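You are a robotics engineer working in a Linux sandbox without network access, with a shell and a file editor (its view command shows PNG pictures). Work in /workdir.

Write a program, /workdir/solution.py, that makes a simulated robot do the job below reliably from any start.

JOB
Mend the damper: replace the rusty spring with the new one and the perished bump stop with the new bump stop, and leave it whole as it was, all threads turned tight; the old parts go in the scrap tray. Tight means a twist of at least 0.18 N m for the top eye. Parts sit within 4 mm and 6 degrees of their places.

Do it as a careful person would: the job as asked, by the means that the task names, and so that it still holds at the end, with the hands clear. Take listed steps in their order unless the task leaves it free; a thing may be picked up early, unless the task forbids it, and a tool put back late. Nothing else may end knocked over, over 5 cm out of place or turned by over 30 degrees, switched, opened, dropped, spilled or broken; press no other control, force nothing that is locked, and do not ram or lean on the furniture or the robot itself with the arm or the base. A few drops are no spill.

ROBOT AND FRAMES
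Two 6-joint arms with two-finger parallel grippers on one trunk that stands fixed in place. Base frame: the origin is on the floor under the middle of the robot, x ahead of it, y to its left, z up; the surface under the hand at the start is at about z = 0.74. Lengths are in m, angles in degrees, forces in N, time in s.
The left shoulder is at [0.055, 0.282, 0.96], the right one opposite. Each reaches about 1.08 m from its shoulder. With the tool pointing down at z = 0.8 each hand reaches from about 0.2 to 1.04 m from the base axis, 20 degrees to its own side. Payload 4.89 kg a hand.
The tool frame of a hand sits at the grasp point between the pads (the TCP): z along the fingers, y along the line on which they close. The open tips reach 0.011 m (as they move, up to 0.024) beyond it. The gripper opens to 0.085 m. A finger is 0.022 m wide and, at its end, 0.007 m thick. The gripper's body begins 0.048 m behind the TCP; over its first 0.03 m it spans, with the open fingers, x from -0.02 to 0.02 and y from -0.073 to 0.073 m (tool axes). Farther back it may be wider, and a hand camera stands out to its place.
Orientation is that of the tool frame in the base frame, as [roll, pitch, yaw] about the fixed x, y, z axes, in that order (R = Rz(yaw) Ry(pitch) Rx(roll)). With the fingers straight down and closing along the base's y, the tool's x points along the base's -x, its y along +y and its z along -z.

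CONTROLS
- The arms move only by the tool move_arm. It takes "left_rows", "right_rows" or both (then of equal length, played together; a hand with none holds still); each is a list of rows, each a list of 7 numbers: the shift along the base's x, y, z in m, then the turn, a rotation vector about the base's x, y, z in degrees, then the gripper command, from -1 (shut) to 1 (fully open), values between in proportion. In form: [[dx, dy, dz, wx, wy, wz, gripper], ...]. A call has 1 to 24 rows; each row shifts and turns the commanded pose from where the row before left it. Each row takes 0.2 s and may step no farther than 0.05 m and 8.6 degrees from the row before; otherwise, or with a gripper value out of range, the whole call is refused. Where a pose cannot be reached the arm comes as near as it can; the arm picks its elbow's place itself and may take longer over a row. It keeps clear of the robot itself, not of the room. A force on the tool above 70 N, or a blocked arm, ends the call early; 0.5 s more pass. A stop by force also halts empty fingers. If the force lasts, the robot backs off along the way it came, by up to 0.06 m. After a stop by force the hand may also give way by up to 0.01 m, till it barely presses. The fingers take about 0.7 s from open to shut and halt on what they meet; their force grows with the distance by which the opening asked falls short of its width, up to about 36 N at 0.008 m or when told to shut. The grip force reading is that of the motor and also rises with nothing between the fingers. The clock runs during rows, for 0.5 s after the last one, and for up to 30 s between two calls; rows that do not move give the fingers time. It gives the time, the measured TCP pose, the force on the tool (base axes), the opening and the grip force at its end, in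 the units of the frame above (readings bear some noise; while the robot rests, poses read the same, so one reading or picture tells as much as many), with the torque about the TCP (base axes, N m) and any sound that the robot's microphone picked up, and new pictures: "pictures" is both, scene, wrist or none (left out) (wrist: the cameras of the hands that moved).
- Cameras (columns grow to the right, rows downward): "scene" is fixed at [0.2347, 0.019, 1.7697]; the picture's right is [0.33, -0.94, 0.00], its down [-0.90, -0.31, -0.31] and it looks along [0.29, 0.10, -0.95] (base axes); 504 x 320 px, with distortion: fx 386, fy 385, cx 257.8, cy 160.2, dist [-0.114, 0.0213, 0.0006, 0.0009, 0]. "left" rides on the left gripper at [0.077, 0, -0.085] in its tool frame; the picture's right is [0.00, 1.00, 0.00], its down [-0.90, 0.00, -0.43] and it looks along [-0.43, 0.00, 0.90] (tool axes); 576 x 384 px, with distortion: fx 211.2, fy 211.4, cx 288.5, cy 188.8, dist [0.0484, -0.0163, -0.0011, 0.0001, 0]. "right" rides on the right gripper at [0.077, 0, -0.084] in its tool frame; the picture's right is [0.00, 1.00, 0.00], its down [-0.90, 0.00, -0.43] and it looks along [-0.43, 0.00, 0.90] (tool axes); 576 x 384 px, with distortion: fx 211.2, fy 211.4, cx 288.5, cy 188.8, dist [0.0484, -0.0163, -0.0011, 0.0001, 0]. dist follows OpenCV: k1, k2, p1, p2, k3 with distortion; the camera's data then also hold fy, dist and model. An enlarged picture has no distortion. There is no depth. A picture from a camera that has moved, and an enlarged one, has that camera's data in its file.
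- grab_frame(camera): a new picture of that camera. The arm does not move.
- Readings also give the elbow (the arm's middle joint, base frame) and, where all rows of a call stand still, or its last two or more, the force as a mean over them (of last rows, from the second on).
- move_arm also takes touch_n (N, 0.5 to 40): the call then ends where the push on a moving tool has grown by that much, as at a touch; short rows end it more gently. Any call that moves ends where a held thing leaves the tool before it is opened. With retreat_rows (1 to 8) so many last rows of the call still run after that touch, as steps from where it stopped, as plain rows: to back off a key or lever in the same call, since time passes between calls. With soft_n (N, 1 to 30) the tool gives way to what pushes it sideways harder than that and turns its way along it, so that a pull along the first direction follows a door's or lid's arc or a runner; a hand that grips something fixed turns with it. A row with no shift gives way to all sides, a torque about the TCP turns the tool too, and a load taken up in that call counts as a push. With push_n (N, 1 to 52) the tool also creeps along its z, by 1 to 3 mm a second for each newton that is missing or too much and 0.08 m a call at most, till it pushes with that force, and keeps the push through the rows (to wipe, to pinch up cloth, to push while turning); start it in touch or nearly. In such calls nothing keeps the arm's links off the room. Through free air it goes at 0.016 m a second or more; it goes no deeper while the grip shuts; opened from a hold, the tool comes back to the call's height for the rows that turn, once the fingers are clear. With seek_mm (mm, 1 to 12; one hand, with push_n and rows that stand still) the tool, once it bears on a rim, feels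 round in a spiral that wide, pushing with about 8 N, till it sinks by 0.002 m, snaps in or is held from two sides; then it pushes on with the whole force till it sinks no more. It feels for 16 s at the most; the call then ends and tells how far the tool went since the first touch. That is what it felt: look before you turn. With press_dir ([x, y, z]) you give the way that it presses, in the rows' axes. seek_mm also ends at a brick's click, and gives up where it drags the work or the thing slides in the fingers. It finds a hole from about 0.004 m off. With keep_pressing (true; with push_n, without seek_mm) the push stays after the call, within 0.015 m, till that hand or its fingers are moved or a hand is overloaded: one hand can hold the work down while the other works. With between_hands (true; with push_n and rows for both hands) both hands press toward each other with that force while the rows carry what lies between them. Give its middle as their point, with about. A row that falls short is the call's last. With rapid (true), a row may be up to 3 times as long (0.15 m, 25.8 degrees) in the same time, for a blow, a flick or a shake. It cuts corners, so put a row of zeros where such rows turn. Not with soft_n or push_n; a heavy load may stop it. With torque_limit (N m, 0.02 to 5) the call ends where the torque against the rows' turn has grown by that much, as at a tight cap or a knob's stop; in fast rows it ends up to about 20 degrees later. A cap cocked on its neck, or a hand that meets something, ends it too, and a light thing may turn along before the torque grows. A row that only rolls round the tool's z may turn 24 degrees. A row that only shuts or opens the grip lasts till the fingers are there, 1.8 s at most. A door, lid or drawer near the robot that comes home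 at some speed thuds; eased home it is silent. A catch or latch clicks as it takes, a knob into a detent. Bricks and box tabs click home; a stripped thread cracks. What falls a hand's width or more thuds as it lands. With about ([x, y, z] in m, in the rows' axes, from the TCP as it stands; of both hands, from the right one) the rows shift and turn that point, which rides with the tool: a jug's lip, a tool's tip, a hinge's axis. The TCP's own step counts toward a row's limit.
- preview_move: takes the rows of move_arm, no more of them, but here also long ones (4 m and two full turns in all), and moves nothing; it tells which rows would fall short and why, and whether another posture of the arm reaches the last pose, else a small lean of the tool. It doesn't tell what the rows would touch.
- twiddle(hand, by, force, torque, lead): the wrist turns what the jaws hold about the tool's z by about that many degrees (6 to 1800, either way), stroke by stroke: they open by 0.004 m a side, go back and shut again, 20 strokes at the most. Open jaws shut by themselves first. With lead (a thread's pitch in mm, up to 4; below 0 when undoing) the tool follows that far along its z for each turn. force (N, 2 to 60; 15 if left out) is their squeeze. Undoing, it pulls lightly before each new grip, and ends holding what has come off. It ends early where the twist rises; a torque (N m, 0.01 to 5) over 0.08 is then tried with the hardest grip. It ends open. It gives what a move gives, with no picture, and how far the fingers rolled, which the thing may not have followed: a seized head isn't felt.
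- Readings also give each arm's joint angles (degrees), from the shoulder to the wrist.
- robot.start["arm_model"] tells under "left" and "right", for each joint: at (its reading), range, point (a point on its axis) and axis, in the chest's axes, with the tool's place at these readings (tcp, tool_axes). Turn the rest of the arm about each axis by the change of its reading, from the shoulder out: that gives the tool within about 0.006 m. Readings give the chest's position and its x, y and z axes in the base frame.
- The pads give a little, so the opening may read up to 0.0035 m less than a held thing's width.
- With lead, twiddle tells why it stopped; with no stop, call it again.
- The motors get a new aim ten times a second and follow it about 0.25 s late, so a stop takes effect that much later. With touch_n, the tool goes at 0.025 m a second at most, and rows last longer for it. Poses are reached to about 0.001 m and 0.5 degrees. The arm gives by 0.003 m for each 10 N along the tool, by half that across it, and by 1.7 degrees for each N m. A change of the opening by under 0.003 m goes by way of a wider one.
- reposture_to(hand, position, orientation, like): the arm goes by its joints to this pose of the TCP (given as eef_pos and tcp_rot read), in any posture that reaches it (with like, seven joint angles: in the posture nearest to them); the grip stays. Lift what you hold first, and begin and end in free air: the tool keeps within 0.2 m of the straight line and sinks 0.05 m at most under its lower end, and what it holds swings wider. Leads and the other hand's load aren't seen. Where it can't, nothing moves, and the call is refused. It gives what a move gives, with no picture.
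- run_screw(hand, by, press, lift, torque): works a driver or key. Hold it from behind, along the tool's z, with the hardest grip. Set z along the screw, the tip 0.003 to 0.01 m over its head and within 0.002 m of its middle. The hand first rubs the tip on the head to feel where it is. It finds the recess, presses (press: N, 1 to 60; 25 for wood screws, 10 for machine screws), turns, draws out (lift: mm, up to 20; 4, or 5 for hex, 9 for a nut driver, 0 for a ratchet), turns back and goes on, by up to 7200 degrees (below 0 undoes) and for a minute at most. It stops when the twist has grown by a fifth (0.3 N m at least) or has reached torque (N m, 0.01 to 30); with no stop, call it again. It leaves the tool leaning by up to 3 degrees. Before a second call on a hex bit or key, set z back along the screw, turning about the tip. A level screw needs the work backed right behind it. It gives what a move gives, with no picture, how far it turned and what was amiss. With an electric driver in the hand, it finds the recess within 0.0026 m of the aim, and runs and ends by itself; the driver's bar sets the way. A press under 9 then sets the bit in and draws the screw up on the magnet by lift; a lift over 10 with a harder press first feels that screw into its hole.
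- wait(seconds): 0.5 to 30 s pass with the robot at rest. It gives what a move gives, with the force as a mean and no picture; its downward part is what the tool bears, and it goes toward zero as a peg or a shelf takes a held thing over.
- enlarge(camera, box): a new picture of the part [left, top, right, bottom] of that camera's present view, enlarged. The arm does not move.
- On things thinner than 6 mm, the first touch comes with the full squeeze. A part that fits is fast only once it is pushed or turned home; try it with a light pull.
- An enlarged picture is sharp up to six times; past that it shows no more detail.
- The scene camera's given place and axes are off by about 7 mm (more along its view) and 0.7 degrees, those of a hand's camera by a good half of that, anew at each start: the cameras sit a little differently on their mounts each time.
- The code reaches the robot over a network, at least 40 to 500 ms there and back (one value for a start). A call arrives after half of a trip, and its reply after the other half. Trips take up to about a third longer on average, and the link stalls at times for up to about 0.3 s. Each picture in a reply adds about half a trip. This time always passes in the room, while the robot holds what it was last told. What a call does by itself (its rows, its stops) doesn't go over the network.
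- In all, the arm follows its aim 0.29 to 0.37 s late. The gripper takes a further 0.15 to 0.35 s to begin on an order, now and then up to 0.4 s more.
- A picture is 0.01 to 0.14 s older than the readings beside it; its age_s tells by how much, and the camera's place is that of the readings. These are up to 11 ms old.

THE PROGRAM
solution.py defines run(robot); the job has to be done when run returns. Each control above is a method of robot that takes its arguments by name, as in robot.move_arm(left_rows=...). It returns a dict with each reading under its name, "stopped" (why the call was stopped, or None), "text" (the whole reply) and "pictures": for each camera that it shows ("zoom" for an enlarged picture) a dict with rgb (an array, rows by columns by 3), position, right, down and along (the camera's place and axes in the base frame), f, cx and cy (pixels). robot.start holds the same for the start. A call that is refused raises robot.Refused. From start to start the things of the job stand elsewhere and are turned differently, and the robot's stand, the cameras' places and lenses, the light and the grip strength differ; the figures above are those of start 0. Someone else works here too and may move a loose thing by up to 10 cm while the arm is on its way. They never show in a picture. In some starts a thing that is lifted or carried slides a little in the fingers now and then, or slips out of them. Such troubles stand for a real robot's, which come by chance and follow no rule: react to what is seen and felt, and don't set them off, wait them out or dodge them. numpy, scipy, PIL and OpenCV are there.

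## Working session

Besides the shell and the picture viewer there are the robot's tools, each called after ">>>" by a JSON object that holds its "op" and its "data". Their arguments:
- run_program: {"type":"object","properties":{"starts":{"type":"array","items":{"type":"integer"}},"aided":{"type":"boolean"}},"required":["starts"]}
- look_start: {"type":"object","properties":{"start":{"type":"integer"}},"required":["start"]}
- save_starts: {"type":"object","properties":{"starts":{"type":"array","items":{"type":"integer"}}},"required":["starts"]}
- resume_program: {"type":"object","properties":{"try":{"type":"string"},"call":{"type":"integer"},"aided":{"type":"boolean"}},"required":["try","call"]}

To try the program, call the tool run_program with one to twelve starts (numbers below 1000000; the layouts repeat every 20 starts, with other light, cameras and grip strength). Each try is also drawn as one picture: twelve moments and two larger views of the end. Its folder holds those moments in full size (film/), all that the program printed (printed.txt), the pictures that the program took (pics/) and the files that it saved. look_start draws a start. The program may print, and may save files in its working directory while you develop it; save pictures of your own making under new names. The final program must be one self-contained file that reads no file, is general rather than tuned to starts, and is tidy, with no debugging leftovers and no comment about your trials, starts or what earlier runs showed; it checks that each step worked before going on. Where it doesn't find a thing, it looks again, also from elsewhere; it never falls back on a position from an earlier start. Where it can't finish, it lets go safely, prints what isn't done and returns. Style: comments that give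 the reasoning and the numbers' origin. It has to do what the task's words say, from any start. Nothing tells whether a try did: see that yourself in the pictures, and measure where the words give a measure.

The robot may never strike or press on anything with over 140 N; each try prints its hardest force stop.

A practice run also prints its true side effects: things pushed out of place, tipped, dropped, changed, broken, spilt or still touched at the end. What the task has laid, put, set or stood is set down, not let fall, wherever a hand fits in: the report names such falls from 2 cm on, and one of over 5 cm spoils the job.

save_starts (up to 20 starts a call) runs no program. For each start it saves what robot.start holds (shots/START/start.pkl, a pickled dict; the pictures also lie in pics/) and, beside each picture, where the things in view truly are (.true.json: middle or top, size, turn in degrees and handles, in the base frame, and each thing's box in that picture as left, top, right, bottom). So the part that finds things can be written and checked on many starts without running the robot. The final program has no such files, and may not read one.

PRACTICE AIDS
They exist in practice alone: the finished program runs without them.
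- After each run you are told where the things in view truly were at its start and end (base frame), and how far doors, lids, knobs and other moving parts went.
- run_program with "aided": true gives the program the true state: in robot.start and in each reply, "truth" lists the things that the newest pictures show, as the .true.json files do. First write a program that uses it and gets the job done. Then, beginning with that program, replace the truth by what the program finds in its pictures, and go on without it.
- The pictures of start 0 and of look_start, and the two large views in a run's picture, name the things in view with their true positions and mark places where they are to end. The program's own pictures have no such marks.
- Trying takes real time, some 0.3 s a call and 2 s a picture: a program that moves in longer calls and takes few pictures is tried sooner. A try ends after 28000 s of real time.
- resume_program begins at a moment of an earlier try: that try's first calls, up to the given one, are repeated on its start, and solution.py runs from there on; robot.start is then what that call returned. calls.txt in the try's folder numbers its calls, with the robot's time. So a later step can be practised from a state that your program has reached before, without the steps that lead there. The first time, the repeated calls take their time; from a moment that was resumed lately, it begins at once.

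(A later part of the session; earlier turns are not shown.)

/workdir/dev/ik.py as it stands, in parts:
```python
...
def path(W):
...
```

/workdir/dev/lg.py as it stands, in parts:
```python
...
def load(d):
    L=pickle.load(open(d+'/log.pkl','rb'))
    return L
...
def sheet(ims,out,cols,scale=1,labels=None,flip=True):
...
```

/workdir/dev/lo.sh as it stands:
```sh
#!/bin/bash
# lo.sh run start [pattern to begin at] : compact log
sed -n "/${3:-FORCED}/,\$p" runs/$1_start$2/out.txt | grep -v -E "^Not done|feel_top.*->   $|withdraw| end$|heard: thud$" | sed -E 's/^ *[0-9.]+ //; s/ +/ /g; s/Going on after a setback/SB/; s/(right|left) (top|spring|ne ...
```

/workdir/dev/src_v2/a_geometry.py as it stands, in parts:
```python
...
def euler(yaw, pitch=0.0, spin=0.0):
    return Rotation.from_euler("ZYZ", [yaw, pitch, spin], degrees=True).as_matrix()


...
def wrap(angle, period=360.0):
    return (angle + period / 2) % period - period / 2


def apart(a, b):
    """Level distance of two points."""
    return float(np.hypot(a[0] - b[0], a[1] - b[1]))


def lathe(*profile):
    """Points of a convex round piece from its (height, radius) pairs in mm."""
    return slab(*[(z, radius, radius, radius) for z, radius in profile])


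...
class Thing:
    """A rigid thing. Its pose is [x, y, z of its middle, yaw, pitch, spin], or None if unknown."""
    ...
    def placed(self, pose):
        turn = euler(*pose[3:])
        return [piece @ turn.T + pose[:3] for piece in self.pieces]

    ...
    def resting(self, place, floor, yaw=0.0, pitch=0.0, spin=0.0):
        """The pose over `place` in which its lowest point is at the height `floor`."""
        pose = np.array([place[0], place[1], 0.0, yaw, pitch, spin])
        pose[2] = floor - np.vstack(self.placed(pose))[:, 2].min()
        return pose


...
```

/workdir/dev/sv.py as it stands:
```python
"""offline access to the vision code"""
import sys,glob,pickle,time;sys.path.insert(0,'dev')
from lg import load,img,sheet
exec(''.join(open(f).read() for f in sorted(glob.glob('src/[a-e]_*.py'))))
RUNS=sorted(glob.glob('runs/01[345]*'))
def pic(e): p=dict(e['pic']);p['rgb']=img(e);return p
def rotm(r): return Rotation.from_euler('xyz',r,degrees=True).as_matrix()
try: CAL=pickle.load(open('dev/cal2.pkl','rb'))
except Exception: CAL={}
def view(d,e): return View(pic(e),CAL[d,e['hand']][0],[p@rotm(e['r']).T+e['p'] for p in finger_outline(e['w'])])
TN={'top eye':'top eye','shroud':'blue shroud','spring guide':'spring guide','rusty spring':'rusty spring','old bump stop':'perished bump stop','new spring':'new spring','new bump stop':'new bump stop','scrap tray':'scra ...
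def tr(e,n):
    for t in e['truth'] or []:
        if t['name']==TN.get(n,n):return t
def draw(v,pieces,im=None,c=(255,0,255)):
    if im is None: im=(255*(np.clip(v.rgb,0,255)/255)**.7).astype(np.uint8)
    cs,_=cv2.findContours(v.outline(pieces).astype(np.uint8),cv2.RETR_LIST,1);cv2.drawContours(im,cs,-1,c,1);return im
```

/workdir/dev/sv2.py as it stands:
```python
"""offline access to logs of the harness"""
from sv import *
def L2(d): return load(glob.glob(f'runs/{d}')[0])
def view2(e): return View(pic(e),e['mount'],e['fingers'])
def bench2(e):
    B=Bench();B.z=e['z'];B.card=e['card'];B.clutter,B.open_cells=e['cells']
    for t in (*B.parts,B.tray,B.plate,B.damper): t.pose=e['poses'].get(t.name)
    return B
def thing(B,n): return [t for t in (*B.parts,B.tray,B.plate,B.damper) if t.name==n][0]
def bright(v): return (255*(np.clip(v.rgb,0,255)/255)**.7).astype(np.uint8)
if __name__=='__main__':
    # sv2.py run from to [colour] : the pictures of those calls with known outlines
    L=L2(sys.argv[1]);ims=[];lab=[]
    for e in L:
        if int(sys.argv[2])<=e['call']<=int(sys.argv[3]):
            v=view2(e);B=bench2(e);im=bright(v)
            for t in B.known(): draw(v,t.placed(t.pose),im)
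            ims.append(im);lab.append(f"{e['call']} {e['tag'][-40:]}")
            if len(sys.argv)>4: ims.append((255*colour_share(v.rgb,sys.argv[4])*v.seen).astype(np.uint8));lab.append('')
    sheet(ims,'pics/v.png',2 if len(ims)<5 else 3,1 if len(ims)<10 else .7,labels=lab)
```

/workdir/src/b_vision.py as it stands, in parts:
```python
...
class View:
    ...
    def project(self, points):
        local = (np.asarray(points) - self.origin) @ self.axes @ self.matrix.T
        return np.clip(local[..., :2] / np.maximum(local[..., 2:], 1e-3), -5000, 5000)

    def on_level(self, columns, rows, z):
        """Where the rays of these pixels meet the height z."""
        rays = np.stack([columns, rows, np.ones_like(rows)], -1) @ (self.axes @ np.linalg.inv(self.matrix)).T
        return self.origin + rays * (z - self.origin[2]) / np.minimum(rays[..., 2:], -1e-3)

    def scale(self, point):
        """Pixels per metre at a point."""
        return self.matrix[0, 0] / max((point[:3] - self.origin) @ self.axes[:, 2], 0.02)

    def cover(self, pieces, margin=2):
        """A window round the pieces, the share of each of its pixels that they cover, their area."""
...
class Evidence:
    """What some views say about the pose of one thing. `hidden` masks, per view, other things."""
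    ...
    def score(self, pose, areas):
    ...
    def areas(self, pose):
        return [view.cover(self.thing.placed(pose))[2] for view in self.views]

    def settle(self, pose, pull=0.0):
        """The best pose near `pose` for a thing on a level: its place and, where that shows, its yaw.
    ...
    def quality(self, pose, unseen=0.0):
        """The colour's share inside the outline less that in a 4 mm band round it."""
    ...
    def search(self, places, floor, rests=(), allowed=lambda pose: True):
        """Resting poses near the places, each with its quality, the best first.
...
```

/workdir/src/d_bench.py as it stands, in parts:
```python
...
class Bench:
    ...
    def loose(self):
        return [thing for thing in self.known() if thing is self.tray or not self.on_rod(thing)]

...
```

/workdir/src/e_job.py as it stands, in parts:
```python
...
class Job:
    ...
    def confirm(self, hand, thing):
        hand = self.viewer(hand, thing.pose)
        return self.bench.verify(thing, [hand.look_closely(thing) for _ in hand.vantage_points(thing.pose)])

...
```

```bash
cd /workdir && for s in 4 6 8; do echo == $s; dev/lo.sh 022 $s | grep -v candidates | awk '/search/{if(p~/search/)next}{p=$0;print}' | cut -c1-120 | head -52; done
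```

```text
== 4
#145 FORCED DROP shroud from [-0.7 -0.4] to [ 43.6 -91.6] row 0 of 3 D [555.3 35.6]
SB: the shroud was dropped.
#161 search right shroud -> True err [-0.1 -0.7 -0.3] rest [90. 0.] tilt 90 q 0.90@90 0.90@90 0.89@90 
#166 choose right shroud -> G([ 502.3 -159.5 773.3] y-39 t15 o66 d15 p0) 
#179 take right shroud -> w 0.0437 
#180 choose right shroud -> G([ 479.1 -140.1 773.3] y-120 t15 o62 d0 p1) 
#196 search right shroud -> True err [ 0.2 -0.5 0.7] rest [90. 0.] tilt 90 q 0.87@90 0.87@90 0.84@90 
#201 choose right shroud -> G([ 474.4 -148.1 772.1] y60 t30 o66 d-60 p0) 
#214 take right shroud -> w 0.0427 
#215 choose right shroud -> G([ 475.3 -126.7 800.2] y165 t-60 o62 d0 p1) 
#231 search right shroud -> True err [-0.1 -0.2 -0.3] rest [0. 0.] tilt 0 q 0.83@0 0.35@90 0.35@90 
#236 choose right shroud -> G([ 484.9 -129.1 795.9] y45 t0 o66 d0 p1) 
#242 MOVED blue shroud [0.485, -0.129, 0.779] [0.395, -0.094, 0.779] tilt 0
#243 in_place shroud -> False err [ 89.9 -35.1 -0.3] rest [0. 0.] tilt 0 
SB: the shroud is no longer where it was.
#250 confirm right shroud -> False err [ 89.9 -35.1 -0.3] rest [0. 0.] tilt 0 q 0.00@0 -0.03@90 -0.03@90 
#258 search right shroud -> True err [ 0.5 -0.3 -0.3] rest [0. 0.] tilt 0 q 0.71@0 0.31@90 0.30@90 
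#259 choose right shroud -> G([395.5 -94.3 795.9] y-45 t0 o66 d0 p1) 
#272 take right shroud -> w 0.043 
#275 FORCED DROP shroud from [ -54.6 -149.6] to [0. 0.] row 1 of 4 D [555.3 35.6]
SB: the shroud was dropped.
#328 search right shroud -> True err [ 0.5 -0.6 -0.3] rest [90. 0.] tilt 90 q 0.84@90 0.83@90 0.83@90
#333 choose right shroud -> G([ 364.3 -522.8 772.1] y-113 t-30 o66 d-30 p0) 
#343 take right shroud -> w 0.0438 
#344 choose right shroud -> G([ 426.2 -121.9 772.1] y-15 t-30 o62 d0 p1) 
#352 >> stopped in row 20 (right hand): the held thing left the tool
SB: the shroud slipped out of the fingers.
#371 search right shroud -> True err [ 1. -1.5 -0.3] rest [0. 0.] tilt 180 q 0.56@0 0.34@90 0.33@90 
#376 choose right shroud -> G([317.1 -83.4 795.9] y45 t0 o66 d0 p1) 
#387 take right shroud -> w 0.0444 
#388 choose right shroud -> G([530.3 -99.4 795.9] y75 t0 o62 d0 p1) 
#389 >> stopped in row 8 (right hand): the held thing left the tool
SB: the shroud slipped out of the fingers.
#403 search right shroud -> True err [ 0.4 -0.3 -0.3] rest [90. 0.] tilt 90 q 0.79@90 0.79@90 0.79@90 
#408 choose right shroud -> G([ 364. -127.2 772.1] y-44 t30 o66 d-60 p0) 
#423 take right shroud -> w 0.0436 
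#424 choose right shroud -> G([520.3 -96.7 800.2] y165 t-60 o62 d0 p1) 
#440 search right shroud -> True err [ 0.3 -0.4 -0.3] rest [0. 0.] tilt 0 q 0.83@0 0.36@90 0.36@90 
#445 choose right shroud -> G([531.2 -99.4 795.9] y75 t0 o66 d0 p1) 
#456 take right shroud -> w 0.0435 
#457 choose right shroud -> G([530.3 -99.4 795.9] y75 t0 o62 d0 p1) 
#469 search right shroud -> True err [ 0.1 -0.5 -0.3] rest [0. 0.] tilt 0 q 0.83@0 0.35@90 0.35@90 
#469 > move right spring guide
#475 take right spring guide -> w 0.0357 
#477 FORCED DROP spring guide from [ 0.6 -0.1] to [ 32.8 -89.9] row 0 of 3 D [555.3 35.6]
SB: the spring guide was dropped.
#486 MOVED spring guide [0.555, 0.035, 0.921] [0.589, -0.134, 0.748] tilt 0
#492 search right spring guide -> True err [-0.7 -0.5 0.4] rest [0. 0.] tilt 0 q 0.90@0 0.79@53 0.79@53 
#497 choose right spring guide -> G([ 593.5 -131.3 767.2] y30 t-30 o58 d-30 p0) 
SB: the right hand met something 103 mm early.
#509 search right spring guide -> True err [-0.5 -0.4 0.4] rest [0. 0.] tilt 0 q 0.91@0 0.79@53 0.79@53 
#510 choose right spring guide -> G([ 586.9 -131.7 766.9] y-60 t15 o58 d15 p0) 
== 6
#143 FORCED DROP shroud from [-0.4 -0.3] to [ -69.4 -128.1] row 0 of 4 D [604.5 -15.9]
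SB: the shroud was dropped.
#152 feel_top right shroud 0.0030 -> -0.0026 
SB: the fingers closed to 35 mm on the shroud.
#188 search right shroud -> True err [-0.6 -0.2 -0.1] rest [90. 0.] tilt 90 q 0.81@90 0.81@90 0.79@90 
#189 choose right shroud -> G([ 396.9 -460.6 770.4] y-111 t-45 o66 d45 p0) 
#204 take right shroud -> w 0.0429 
#205 choose right shroud -> G([ 501. -140.9 802.9] y0 t45 o62 d0 p1) 
#218 search right shroud -> True err [-0.9 0.5 -0.1] rest [0. 0.] tilt 0 q 0.80@0 0.34@90 0.34@90 
#223 choose right shroud -> G([ 508.8 -140.8 796.1] y45 t0 o66 d0 p1) 
#236 take right shroud -> w 0.0445 
#239 FORCED DROP shroud from [ -56.6 -161.9] to [0. 0.] row 1 of 5 D [604.5 -15.9]
SB: the shroud was dropped.
#254 search right shroud -> True err [-0.1 0.2 -0.1] rest [0. 0.] tilt 0 q 0.82@0 0.37@90 0.36@90 
#259 choose right shroud -> G([573.8 -96.8 796.1] y75 t0 o66 d0 p1) 
#270 take right shroud -> w 0.0445 
#271 choose right shroud -> G([ 509.5 -140.9 796.1] y90 t0 o62 d0 p1) 
#285 search right shroud -> True err [-0.1 0.2 -0.1] rest [0. 0.] tilt 0 q 0.80@0 0.34@90 0.34@90 
#285 > move right spring guide
#294 take right spring guide -> w 0.0358 
#296 FORCED DROP spring guide from [0. 0.4] to [ -20.9 -124.8] row 0 of 4 D [604.5 -15.9]
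SB: the spring guide was dropped.
#312 search right spring guide -> True err [-0.6 -0.4 0.6] rest [0. 0.] tilt 0 q 0.92@0 0.79@53 0.79@53 
#317 choose right spring guide -> G([ 569.3 -219.3 771.1] y75 t0 o58 d0 p1) 
#328 take right spring guide -> w 0.0356 
#331 FORCED DROP spring guide from [ -16.7 -159.6] to [0. 0.] row 2 of 5 D [604.5 -15.9]
SB: the spring guide was dropped.
#345 search right spring guide -> True err [-0.6 0.5 0.6] rest [0. 0.] tilt 0 q 0.91@0 0.82@53 0.75@53 
#350 choose right spring guide -> G([ 628.5 -132.4 771.1] y30 t0 o58 d0 p1) 
#359 take right spring guide -> w 0.0338 
#360 choose right spring guide -> G([ 579.5 -265.9 771.1] y90 t0 o54 d0 p1) 
#372 search right spring guide -> True err [-1.3 -0.5 0.6] rest [0. 0.] tilt 0 q 0.93@0 0.78@53 0.78@53 
Stopped: dev: done.
== 8
#159 FORCED DROP shroud from [0.3 0.6] to [ -59. -133.3] row 1 of 4 D [605.6 -16.1]
SB: the shroud was dropped.
#161 MOVED blue shroud [0.646, 0.088, 0.762] [0.641, 0.095, 0.762] tilt 90
#162 MOVED blue shroud [0.641, 0.095, 0.762] [0.636, 0.104, 0.762] tilt 90
#169 feel_top right shroud 0.0030 -> -0.0023 
SB: the fingers closed to 35 mm on the shroud.
#189 search right shroud -> True err [ 0.4 -0.6 -0.2] rest [90. 0.] tilt 90 q 0.88@90 0.88@90 0.84@90 
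#190 choose right shroud -> G([618.1 92. 772.2] y32 t30 o56 d-60 p0) 
SB: the right hand met something 10 mm early.
#206 search right shroud -> True err [ 0.3 -0.5 -0.2] rest [90. 0.] tilt 90 q 0.88@90 0.88@90 0.84@90 
#207 choose right shroud -> G([615.9 90.9 770.3] y32 t45 o56 d-45 p0) 
SB: the right hand met something 85 mm early.
#220 search right shroud -> True err [ 0.3 -0.4 -0.2] rest [90. 0.] tilt 90 q 0.89@90 0.89@90 0.85@90 
#221 choose right shroud -> G([623.1 95.4 773.8] y32 t0 o56 d0 p0) 
SB: the right hand met something 16 mm early.
#237 search right shroud -> True err [ 0.2 -0.5 -0.2] rest [90. 0.] tilt 90 q 0.88@90 0.88@90 0.85@90 
#238 choose right shroud -> G([620.4 93.7 773.4] y32 t15 o56 d15 p0) 
SB: the right hand met something 14 mm early.
#257 search right shroud -> True err [ 0.3 -0.6 -0.2] rest [90. 0.] tilt 90 q 0.88@90 0.88@90 0.84@90 
#258 choose right shroud -> G([623.1 95.3 773.8] y-118 t0 o82 d0 p0) 
SB: the right hand met something 8 mm early.
#276 search right shroud -> True err [ 0.3 -0.6 -0.2] rest [90. 0.] tilt 90 q 0.89@90 0.89@90 0.85@90 
#277 choose right shroud -> G([623.1 95.3 773.8] y62 t0 o82 d0 p0) 
SB: the right hand met something 8 mm early.
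#293 search right shroud -> True err [ 0.2 -0.7 -0.2] rest [90. 0.] tilt 90 q 0.88@90 0.88@90 0.84@90 
#294 choose right shroud -> G([625.7 96.7 773.4] y32 t-15 o56 d-15 p0) 
SB: the right hand met something 17 mm early.
Stopped: dev: too many takes.
```

```bash
cd /workdir && cat > /tmp/t.py <<'E'
import sys;sys.path.insert(0,'dev')
from sv2 import *
ims=[];lab=[]
for d,a,b in (('022_start3',188,190),('022_start3',224,226),('022_start1',189,191),('022_start0',475,477),('022_start0',436,438),('022_start0',223,225)):
    for e in L2(d):
        if a<=e['call']<=b:
            v=view2(e);ims.append(bright(v));lab.append(d+' '+str(e['call']))
sheet(ims,'pics/v.png',4,.7,labels=lab)
E
python /tmp/t.py
```

```text
(no output)
```

View /workdir/pics/v.png

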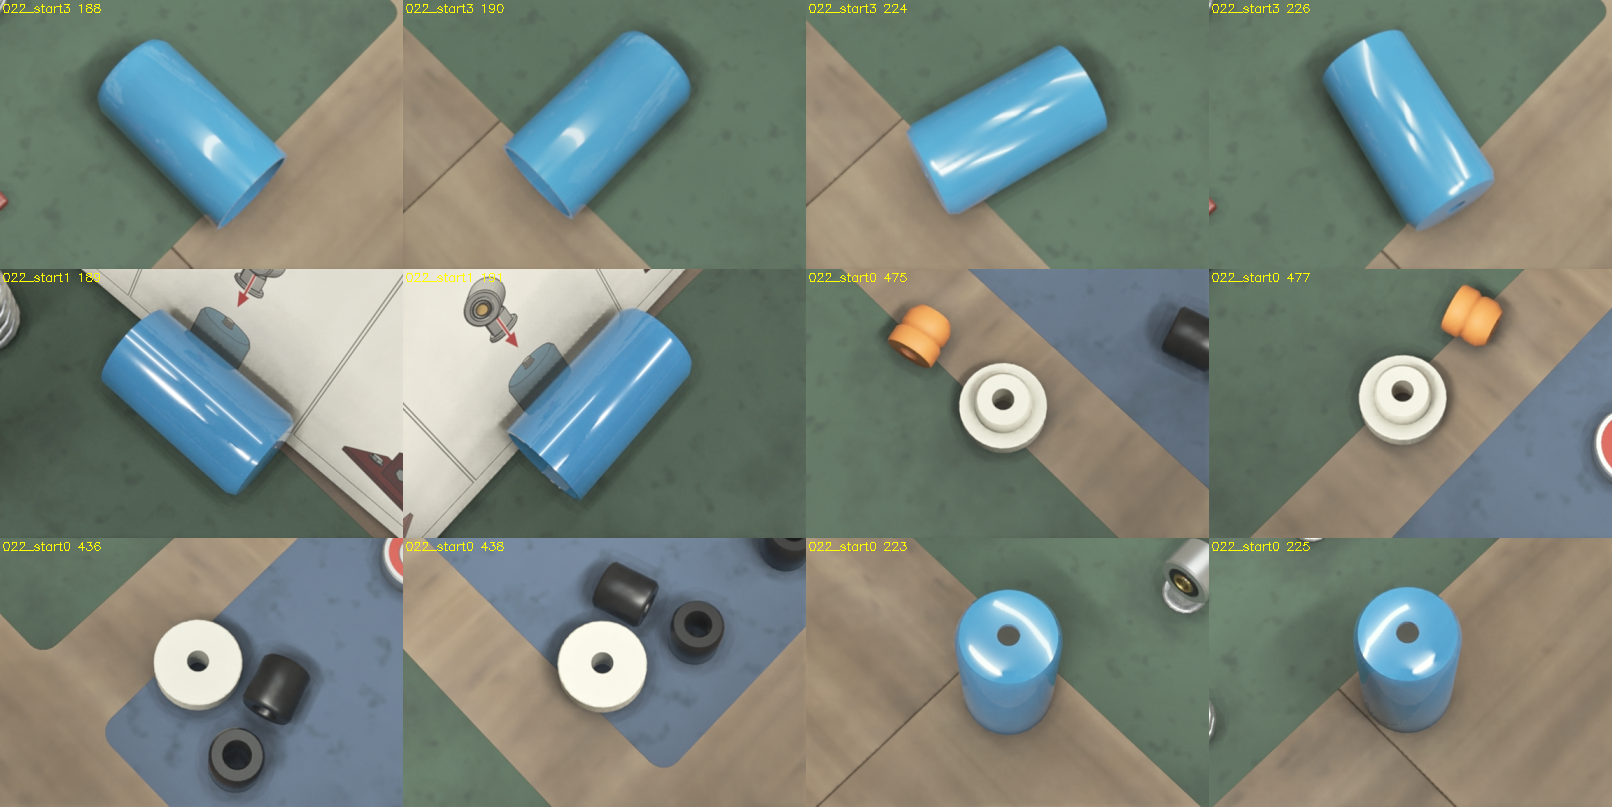

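```bash
cd /workdir
cat > dev/pairs.py <<'E'
"""collect the view pairs of confirm() with truth"""
import sys;sys.path.insert(0,'dev')
from sv2 import *
def pairs(runs,names):
    out=[]
    for d in runs:
        L=load(d)
        for a,b in zip(L,L[1:]):
            if not(a['tag'].endswith('confirm') and b['tag']==a['tag'] and b['call']-a['call']==2): continue
            if out and out[-1]['es'][1] is a: continue
            v=view2(b);c=v.on_level(np.array(288.),np.array(192.),.76)
            B=bench2(b);th=min([t for t in B.loose() if t is not B.tray],key=lambda t:np.linalg.norm(v.project(t.pose[:3])-[288,192]))
            if np.linalg.norm(view2(a).project(th.pose[:3])-[288,192])>60: continue
            t=tr(b,th.name)
            if th.name in names and t and apart(t['centre'],th.pose)<.02: out.append(dict(run=d[5:],call=b['call'],name=th.name,es=[a,b],truth=t,pose=th.pose))
    return out
if __name__=='__main__':
    P=pairs(sorted(glob.glob('runs/02[0-9]_*')),('shroud','spring guide','new bump stop'))
    pickle.dump(P,open('dev/pairs.pkl','wb'))
    import collections;print(collections.Counter((p['name'],p['truth']['tilt']) for p in P));print([p['truth'] for p in P if p['truth']['tilt']==90][0])
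E
python dev/pairs.py; cat > /tmp/t.py <<'E'
import sys;sys.path.insert(0,'dev')
from sv2 import *
P=pickle.load(open('dev/pairs.pkl','rb'));ims=[];lab=[]
sel=[p for p in P if p['name']=='shroud' and p['truth']['tilt']==180][:1]+[p for p in P if p['name']=='shroud' and p['truth']['tilt']==90][4:5]+[p for p in P if p['name']=='spring guide' and p['truth']['tilt']==180][:1]
for p in sel:
    e=p['es'][1];v=view2(e);B=bench2(e);th=thing(B,p['name']);ev=Evidence(th,[view2(x) for x in p['es']])
    r=ev.search([th.pose],lambda _:B.z,((90,0),(180,0)))
    pose=[x for x,q in r if x[4]==p['truth']['tilt']][0]
    ims.append(draw(v,th.placed(pose)));ims.append(draw(v,th.placed(pose),np.repeat((255*ev.share[1]).astype(np.uint8)[...,None],3,2)));lab+=[p['run']+' %d'%p['call'],'']
sheet(ims,'pics/v.png',2,1,labels=lab)
E
python /tmp/t.py
```

```text
Counter({('shroud', 90): 43, ('shroud', 0): 22, ('spring guide', 0): 19, ('spring guide', 180): 8, ('new bump stop', 0): 2, ('shroud', 180): 2})
{'name': 'blue shroud', 'centre': [0.517, -0.31, 0.761], 'size': [0.044, 0.044, 0.078], 'yaw': 154.0, 'tilt': 90, 'foot_top_z': [0.73, 0.793]}
```

View /workdir/pics/v.png

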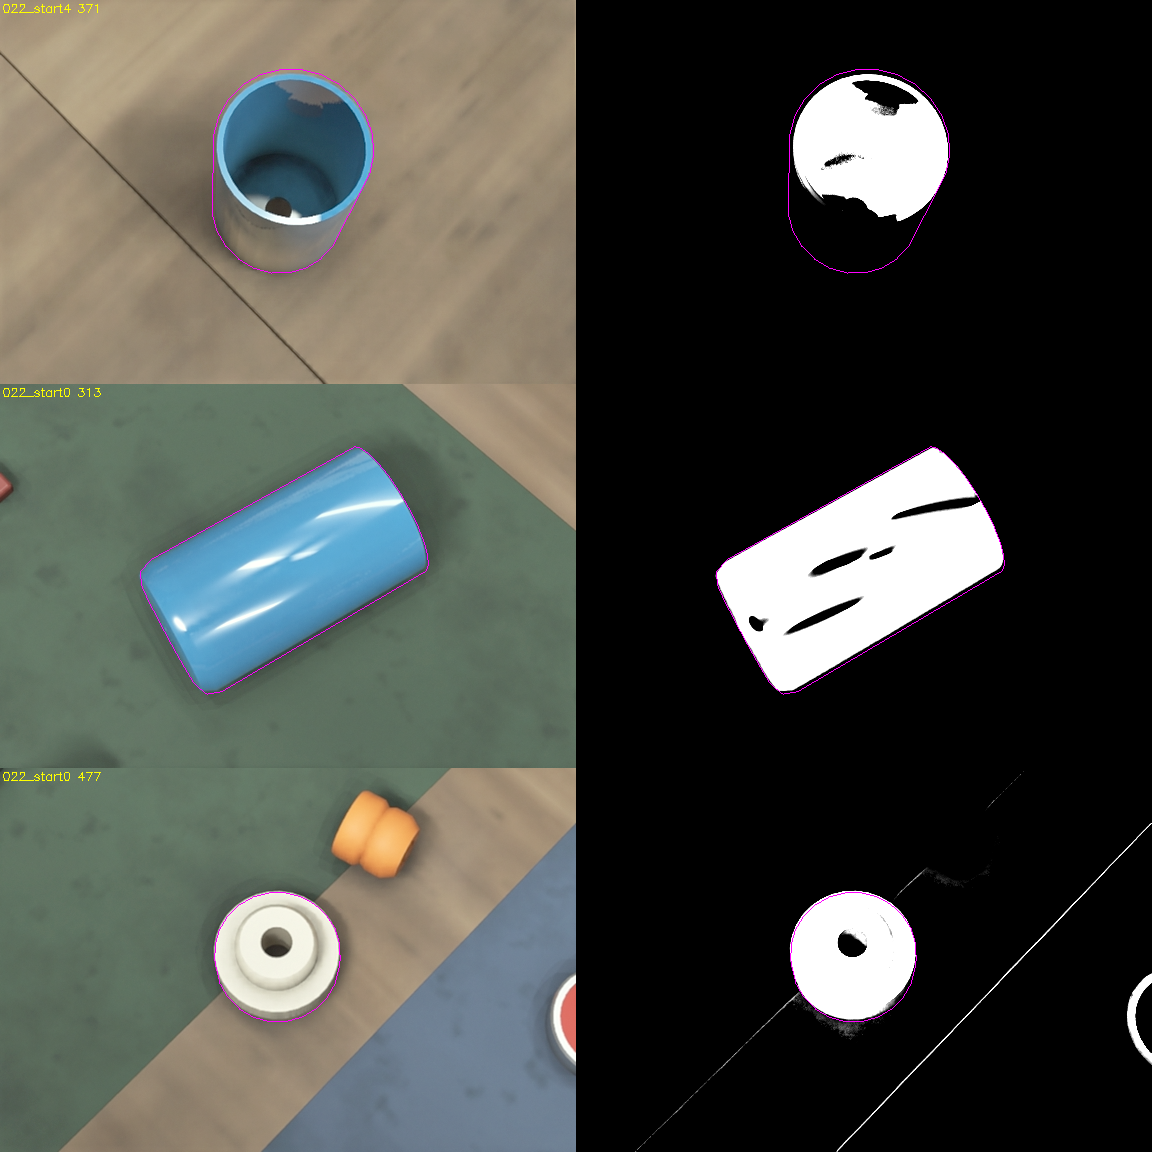

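```bash
cd /workdir && cat > /tmp/t.py <<'E'
import sys;sys.path.insert(0,'dev')
from sv2 import *
P=[p for p in pickle.load(open('dev/pairs.pkl','rb')) if p['name']=='shroud' and p['truth']['tilt']==90]
seen=set();Q=[]
for p in P:
    k=(p['run'],tuple(p['truth']['centre']))
    if k not in seen: seen.add(k);Q.append(p)
print(len(Q))
def sh(prof): return Thing('shroud','blue',[lathe(*prof)],rests=((90,0),))
PROFS=[((0,22),(72,22),(76,20.5),(77.5,17)),((0,22),(73.5,22),(76.3,20.8),(77.5,18)),((0,22),(71,22),(75.5,20),(77.5,15.5))]
ims=[];lab=[]
for p in Q:
    vs=[view2(e) for e in p['es']];B=bench2(p['es'][1]);s=f"{p['run']:12s}{p['call']:4d}"
    for prof in PROFS:
        th=sh(prof);ev=Evidence(th,vs);base=ev.search([p['pose']],lambda _:B.z,th.rests)[0][0]
        if prof is PROFS[0]: b0=base
        elif abs(wrap(base[3]-b0[3]))>90: base[3]+=180
        j=[];sep=[]
        for f in (0,180):
            q=ev.settle(base+[0,0,0,f,0,0]);j.append(ev.score(q,ev.areas(base)));r=[]
            for v in vs:
                e1=Evidence(th,[v]);r.append(e1.score(e1.settle(q),e1.areas(base)))
            sep.append(r)
        s+=f" | {1e3*(j[0]-j[1]):5.1f} sep "+' '.join(f'{1e3*x:5.1f}' for x in np.subtract(*sep))
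    print(s)
    im=bright(vs[1]);c=vs[1].project(b0[:3]+euler(*b0[3:])[:,2]*.03).astype(int);cv2.circle(im,tuple(map(int,c)),6,(255,0,0),-1);ims.append(im[20:-20,100:-100]);lab.append(p['run'][-6:]+' %d'%p['call'])
sheet(ims,'pics/v.png',6,.65,labels=lab)
E
python /tmp/t.py
```

```text
18
022_start0   187 |   8.1 sep   9.7   3.4 |   6.6 sep   7.4   3.3 |   9.1 sep  12.4   3.7
022_start0   263 |   6.4 sep   2.9   2.0 |   7.1 sep   3.6   2.7 |   4.1 sep   1.7   0.7
022_start0   309 |  14.9 sep   8.8   6.7 |   9.3 sep   5.9   3.5 |  21.8 sep  12.1  11.0
022_start0   343 |  13.9 sep   7.5   8.1 |   8.1 sep   4.6   5.1 |  21.6 sep  11.5  11.8
022_start1   191 |   3.2 sep   0.9   3.6 |   2.4 sep  -0.4   3.9 |   5.1 sep   3.5   1.7
022_start3   159 |   3.1 sep  -0.6  -0.7 |   2.3 sep  -1.7  -0.7 |   4.1 sep   2.6  -1.0
022_start3   190 |   4.2 sep   2.2   1.4 |   6.8 sep   3.3   2.9 |  -2.7 sep  -1.2  -2.0
022_start3   226 |   4.3 sep   2.2   3.5 |   5.9 sep   3.5   3.2 |  -1.6 sep  -1.0   2.7
022_start3   262 |   4.9 sep   2.7   1.5 |   6.8 sep   3.7   2.7 |  -1.0 sep   0.4  -2.1
022_start3   329 |   5.0 sep   2.4   1.8 |   6.8 sep   3.4   2.9 |  -0.8 sep  -0.0  -1.7
022_start3   363 |   4.5 sep   2.7   3.4 |   6.2 sep   3.7   3.2 |  -1.3 sep  -0.3   2.7
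022_start3   402 |   4.8 sep   2.3   1.9 |   6.7 sep   3.4   3.0 |  -0.7 sep  -0.2  -1.6
022_start4   161 |   8.4 sep   2.0   1.5 |   6.7 sep   1.6   2.8 |   7.2 sep   2.0  -1.9
022_start4   196 |  11.7 sep   2.1   2.2 |   8.8 sep   2.4  -1.0 |  15.9 sep   0.8   7.9
022_start4   328 |   0.7 sep   1.0   3.8 |   1.0 sep  -0.6   3.1 |  -0.8 sep   3.9   1.8
022_start4   403 |   4.7 sep  -3.3   1.4 |   1.0 sep  -2.6   0.8 |  11.2 sep  -4.5   2.3
022_start6   188 |   8.3 sep  -4.1   5.4 |   6.3 sep  -3.3   4.9 |  11.4 sep  -4.9   5.1
022_start8   189 |  16.6 sep   7.5   7.3 |  12.9 sep   4.8   5.7 |  21.3 sep  10.4   9.6
```

View /workdir/pics/v.png

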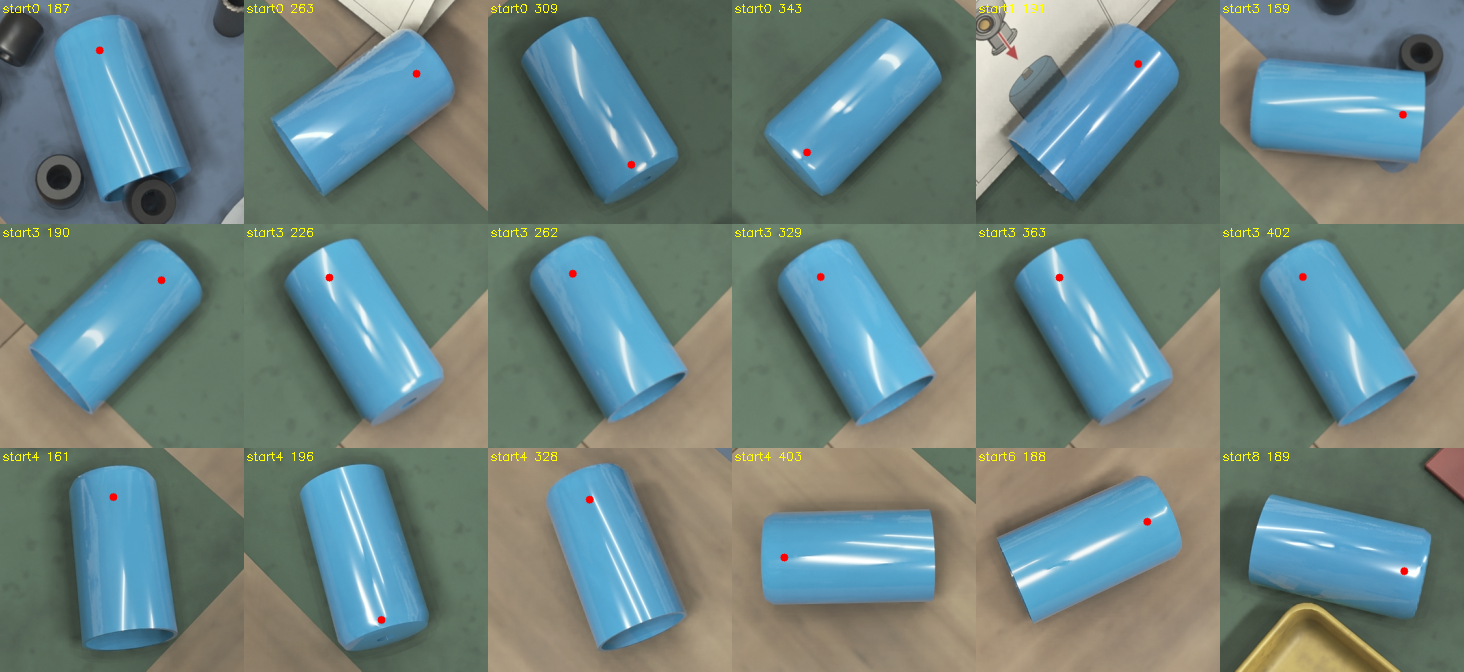

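```bash
cd /workdir && cat > /tmp/t.py <<'E'
import sys;sys.path.insert(0,'dev')
from sv2 import *
ims=[];lab=[];G=[]
for d,calls in (('022_start0',[475,477]),('020_start10',[236]),('020_start5',[249]),('020_start10',[239]),('020_start5',[256])):
    es=[e for e in L2(d) if e['call'] in calls];B=bench2(es[0]);th=thing(B,'new bump stop');vs=[view2(e) for e in es]
    G.append((vs,th.pose,B.z))
    for v in vs:
        c=v.project(th.pose[:3]);h=int(.02*v.scale(th.pose));im=bright(v)
        M=np.array([[200/h,0,200-c[0]*200/h],[0,200/h,200-c[1]*200/h]]);ims.append(cv2.warpAffine(im,M,(400,400),flags=cv2.INTER_CUBIC));lab.append(d)
sheet(ims,'pics/v.png',3,1,labels=lab)
def mk(x):
    a,b,c,d,e,f,g,h=x
    return Thing('s','orange',[lathe((0,a),(b,11),(c,11),(d,e)),lathe((d,e),(f,11),(g,11),((g+20)/2+.5,(11+h)/2+.6),(20,h))])
x=np.array([9.5,3,6,9,9,12,15,8.])
poses=[]
for vs,p,z in G[:3]:
    th=mk(x);ev=Evidence(th,vs);r=ev.search([p],lambda _:z,((90,0),));print([(q[3:].round(),round(s,3)) for q,s in r[:3]]);poses.append(r[0][0])
E
python /tmp/t.py
```

```text
[(array([285.,  90.,   0.]), 0.78), (array([104.,  90.,   0.]), 0.767), (array([15., 90.,  0.]), 0.717)]
[(array([0., 0., 0.]), 0.941), (array([314.,  90.,   0.]), 0.842), (array([135.,  90.,   0.]), 0.836)]
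[(array([0., 0., 0.]), 0.936), (array([255.,  90.,   0.]), 0.828), (array([167.,  90.,   0.]), 0.768)]
```

View /workdir/pics/v.png

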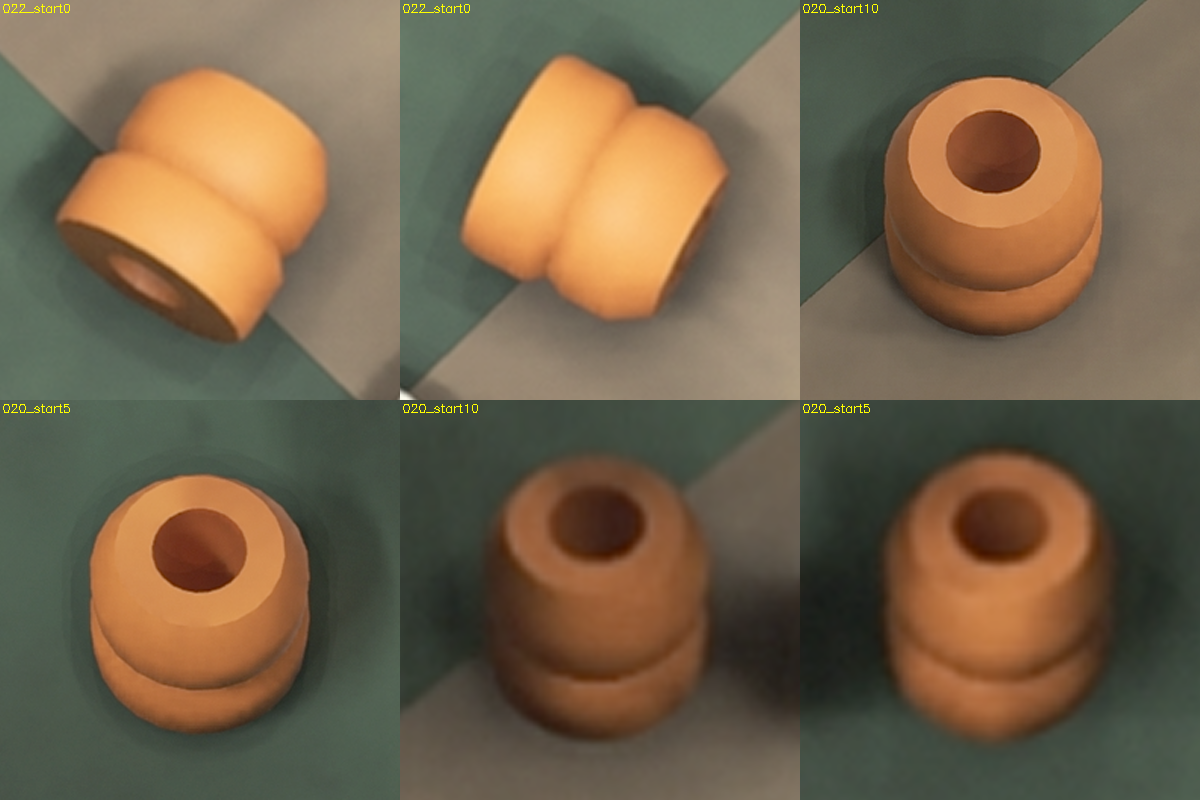

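```bash
cd /workdir && cat > /tmp/t.py <<'E'
import sys;sys.path.insert(0,'dev')
from sv2 import *
G=[]
for d,calls in (('022_start0',[475]),('022_start0',[477]),('020_start10',[236]),('020_start5',[249])):
    es=[e for e in L2(d) if e['call'] in calls];B=bench2(es[0]);th=thing(B,'new bump stop');G.append(([view2(e) for e in es],th.pose,B.z))
def mk(x): return Thing('s','orange',[lathe((0,x[0]),(x[1],x[0]),(x[2],x[3])),lathe((x[2],x[3]),(x[4],x[5]),(x[6],x[7]),(20,x[8]))])
x=np.array([11,5.5,8,9.3,11,10.7,15,10.7,8.])
def poses(th):
    out=[]
    for vs,p,z in G:
        ev=Evidence(th,vs);out.append(ev.search([p],lambda _:z,((90,0),))[0][0] if not out or 1 else 0)
    return out
th=mk(x);EV=[Evidence(th,vs) for vs,p,z in G];PS=[]
for ev,(vs,p,z) in zip(EV,G):
    c=[ev.settle(th.resting(p,z,y,p[4])) for y in ((105,285) if p[4] else (0,))];sc=[ev.score(q,ev.areas(c[0])) for q in c];print(np.round(sc,4));PS.append(c[int(np.argmax(sc))])
AR=[ev.areas(p) for ev,p in zip(EV,PS)]
for it in range(3):
    def f(x):
        th=mk(x);t=0
        for ev,p,a in zip(EV,PS,AR):
            w,c,_=ev.views[0].cover(th.placed(p));t+=((ev.share[0][w]-.5)*c).sum()/a[0]
        return -t
    x=minimize(f,x,method='Powell',options=dict(xtol=.05,ftol=1e-4,maxfev=600)).x;print(x.round(1),f(x))
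    for i,ev in enumerate(EV): ev.thing=mk(x);PS[i]=ev.settle(PS[i])
ims=[]
for ev,p in zip(EV,PS):
    v=ev.views[0];c=v.project(p[:3]);h=int(.02*v.scale(p));im=draw(v,ev.thing.placed(p))
    M=np.array([[200/h,0,200-c[0]*200/h],[0,200/h,200-c[1]*200/h]]);ims.append(cv2.warpAffine(im,M,(400,400),flags=cv2.INTER_CUBIC))
sheet(ims,'pics/v.png',4,1)
E
python /tmp/t.py; cat > /tmp/t2.py <<'E'
import sys;sys.path.insert(0,'dev')
from sv2 import *
P=[p for p in pickle.load(open('dev/pairs.pkl','rb')) if p['name']=='spring guide']
seen=set()
for p in P:
    k=(p['run'],tuple(p['truth']['centre']))
    if k in seen: continue
    seen.add(k);vs=[view2(e) for e in p['es']];B=bench2(p['es'][1]);th=thing(B,'spring guide');ev=Evidence(th,vs)
    L=[e for e in L2(p['run'][:]) if p['call']<e['call']<p['call']+22 and e['tag']=='move/take' and e['p'][2]<.95 and apart(e['p'],p['pose'])<.03][:2]
    s=f"{p['run']:12s}{p['call']:4d} tilt {p['truth']['tilt']:3d}"
    for w in (vs,vs+[view2(e) for e in L]):
        ev=Evidence(th,w);c=[ev.settle(th.resting(p['pose'],B.z,0,t)) for t in (0,180)]
        s+=f" | n{len(w)} dq {ev.quality(c[0])-ev.quality(c[1]):6.3f} ds {(ev.score(c[0],ev.areas(c[0]))-ev.score(c[1],ev.areas(c[0])))/len(w):6.3f}"
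    print(s)
E
python /tmp/t2.py
```

```text
[0.4818 0.5107]
[0.4375 0.4656]
[0.6034]
[0.5987]
[10.9  6.9  8.5  9.6 10.8 10.5 15.3 10.5  7.4] -1.5848768
[10.9  6.8  8.6  9.6 10.8 10.5 15.3 10.5  7.4] -1.5856408
[10.9  6.7  8.7  9.6 10.8 10.5 15.3 10.5  7.4] -1.5858243
020_start10  175 tilt   0 | n2 dq  0.152 ds  0.051 | n2 dq  0.152 ds  0.051
020_start5   183 tilt   0 | n2 dq  0.182 ds  0.061 | n2 dq  0.182 ds  0.061
022_start0   438 tilt   0 | n2 dq  0.179 ds  0.058 | n4 dq  0.254 ds  0.080
022_start0   477 tilt 180 | n2 dq -0.012 ds -0.005 | n4 dq -0.056 ds -0.020
022_start0   523 tilt 180 | n2 dq -0.044 ds -0.015 | n4 dq -0.008 ds  0.003
022_start0   619 tilt 180 | n2 dq -0.026 ds -0.009 | n4 dq -0.054 ds -0.020
022_start4   492 tilt   0 | n2 dq  0.154 ds  0.042 | n2 dq  0.154 ds  0.042
022_start4   536 tilt   0 | n2 dq  0.152 ds  0.052 | n4 dq  0.195 ds  0.063
022_start4   593 tilt   0 | n2 dq  0.151 ds  0.052 | n4 dq  0.207 ds  0.067
022_start4   629 tilt   0 | n2 dq  0.152 ds  0.052 | n2 dq  0.152 ds  0.052
022_start6   312 tilt   0 | n2 dq  0.178 ds  0.060 | n4 dq  0.256 ds  0.081
022_start6   345 tilt   0 | n2 dq  0.163 ds  0.045 | n4 dq  0.174 ds  0.068
022_start6   372 tilt   0 | n2 dq  0.173 ds  0.059 | n2 dq  0.173 ds  0.059
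```

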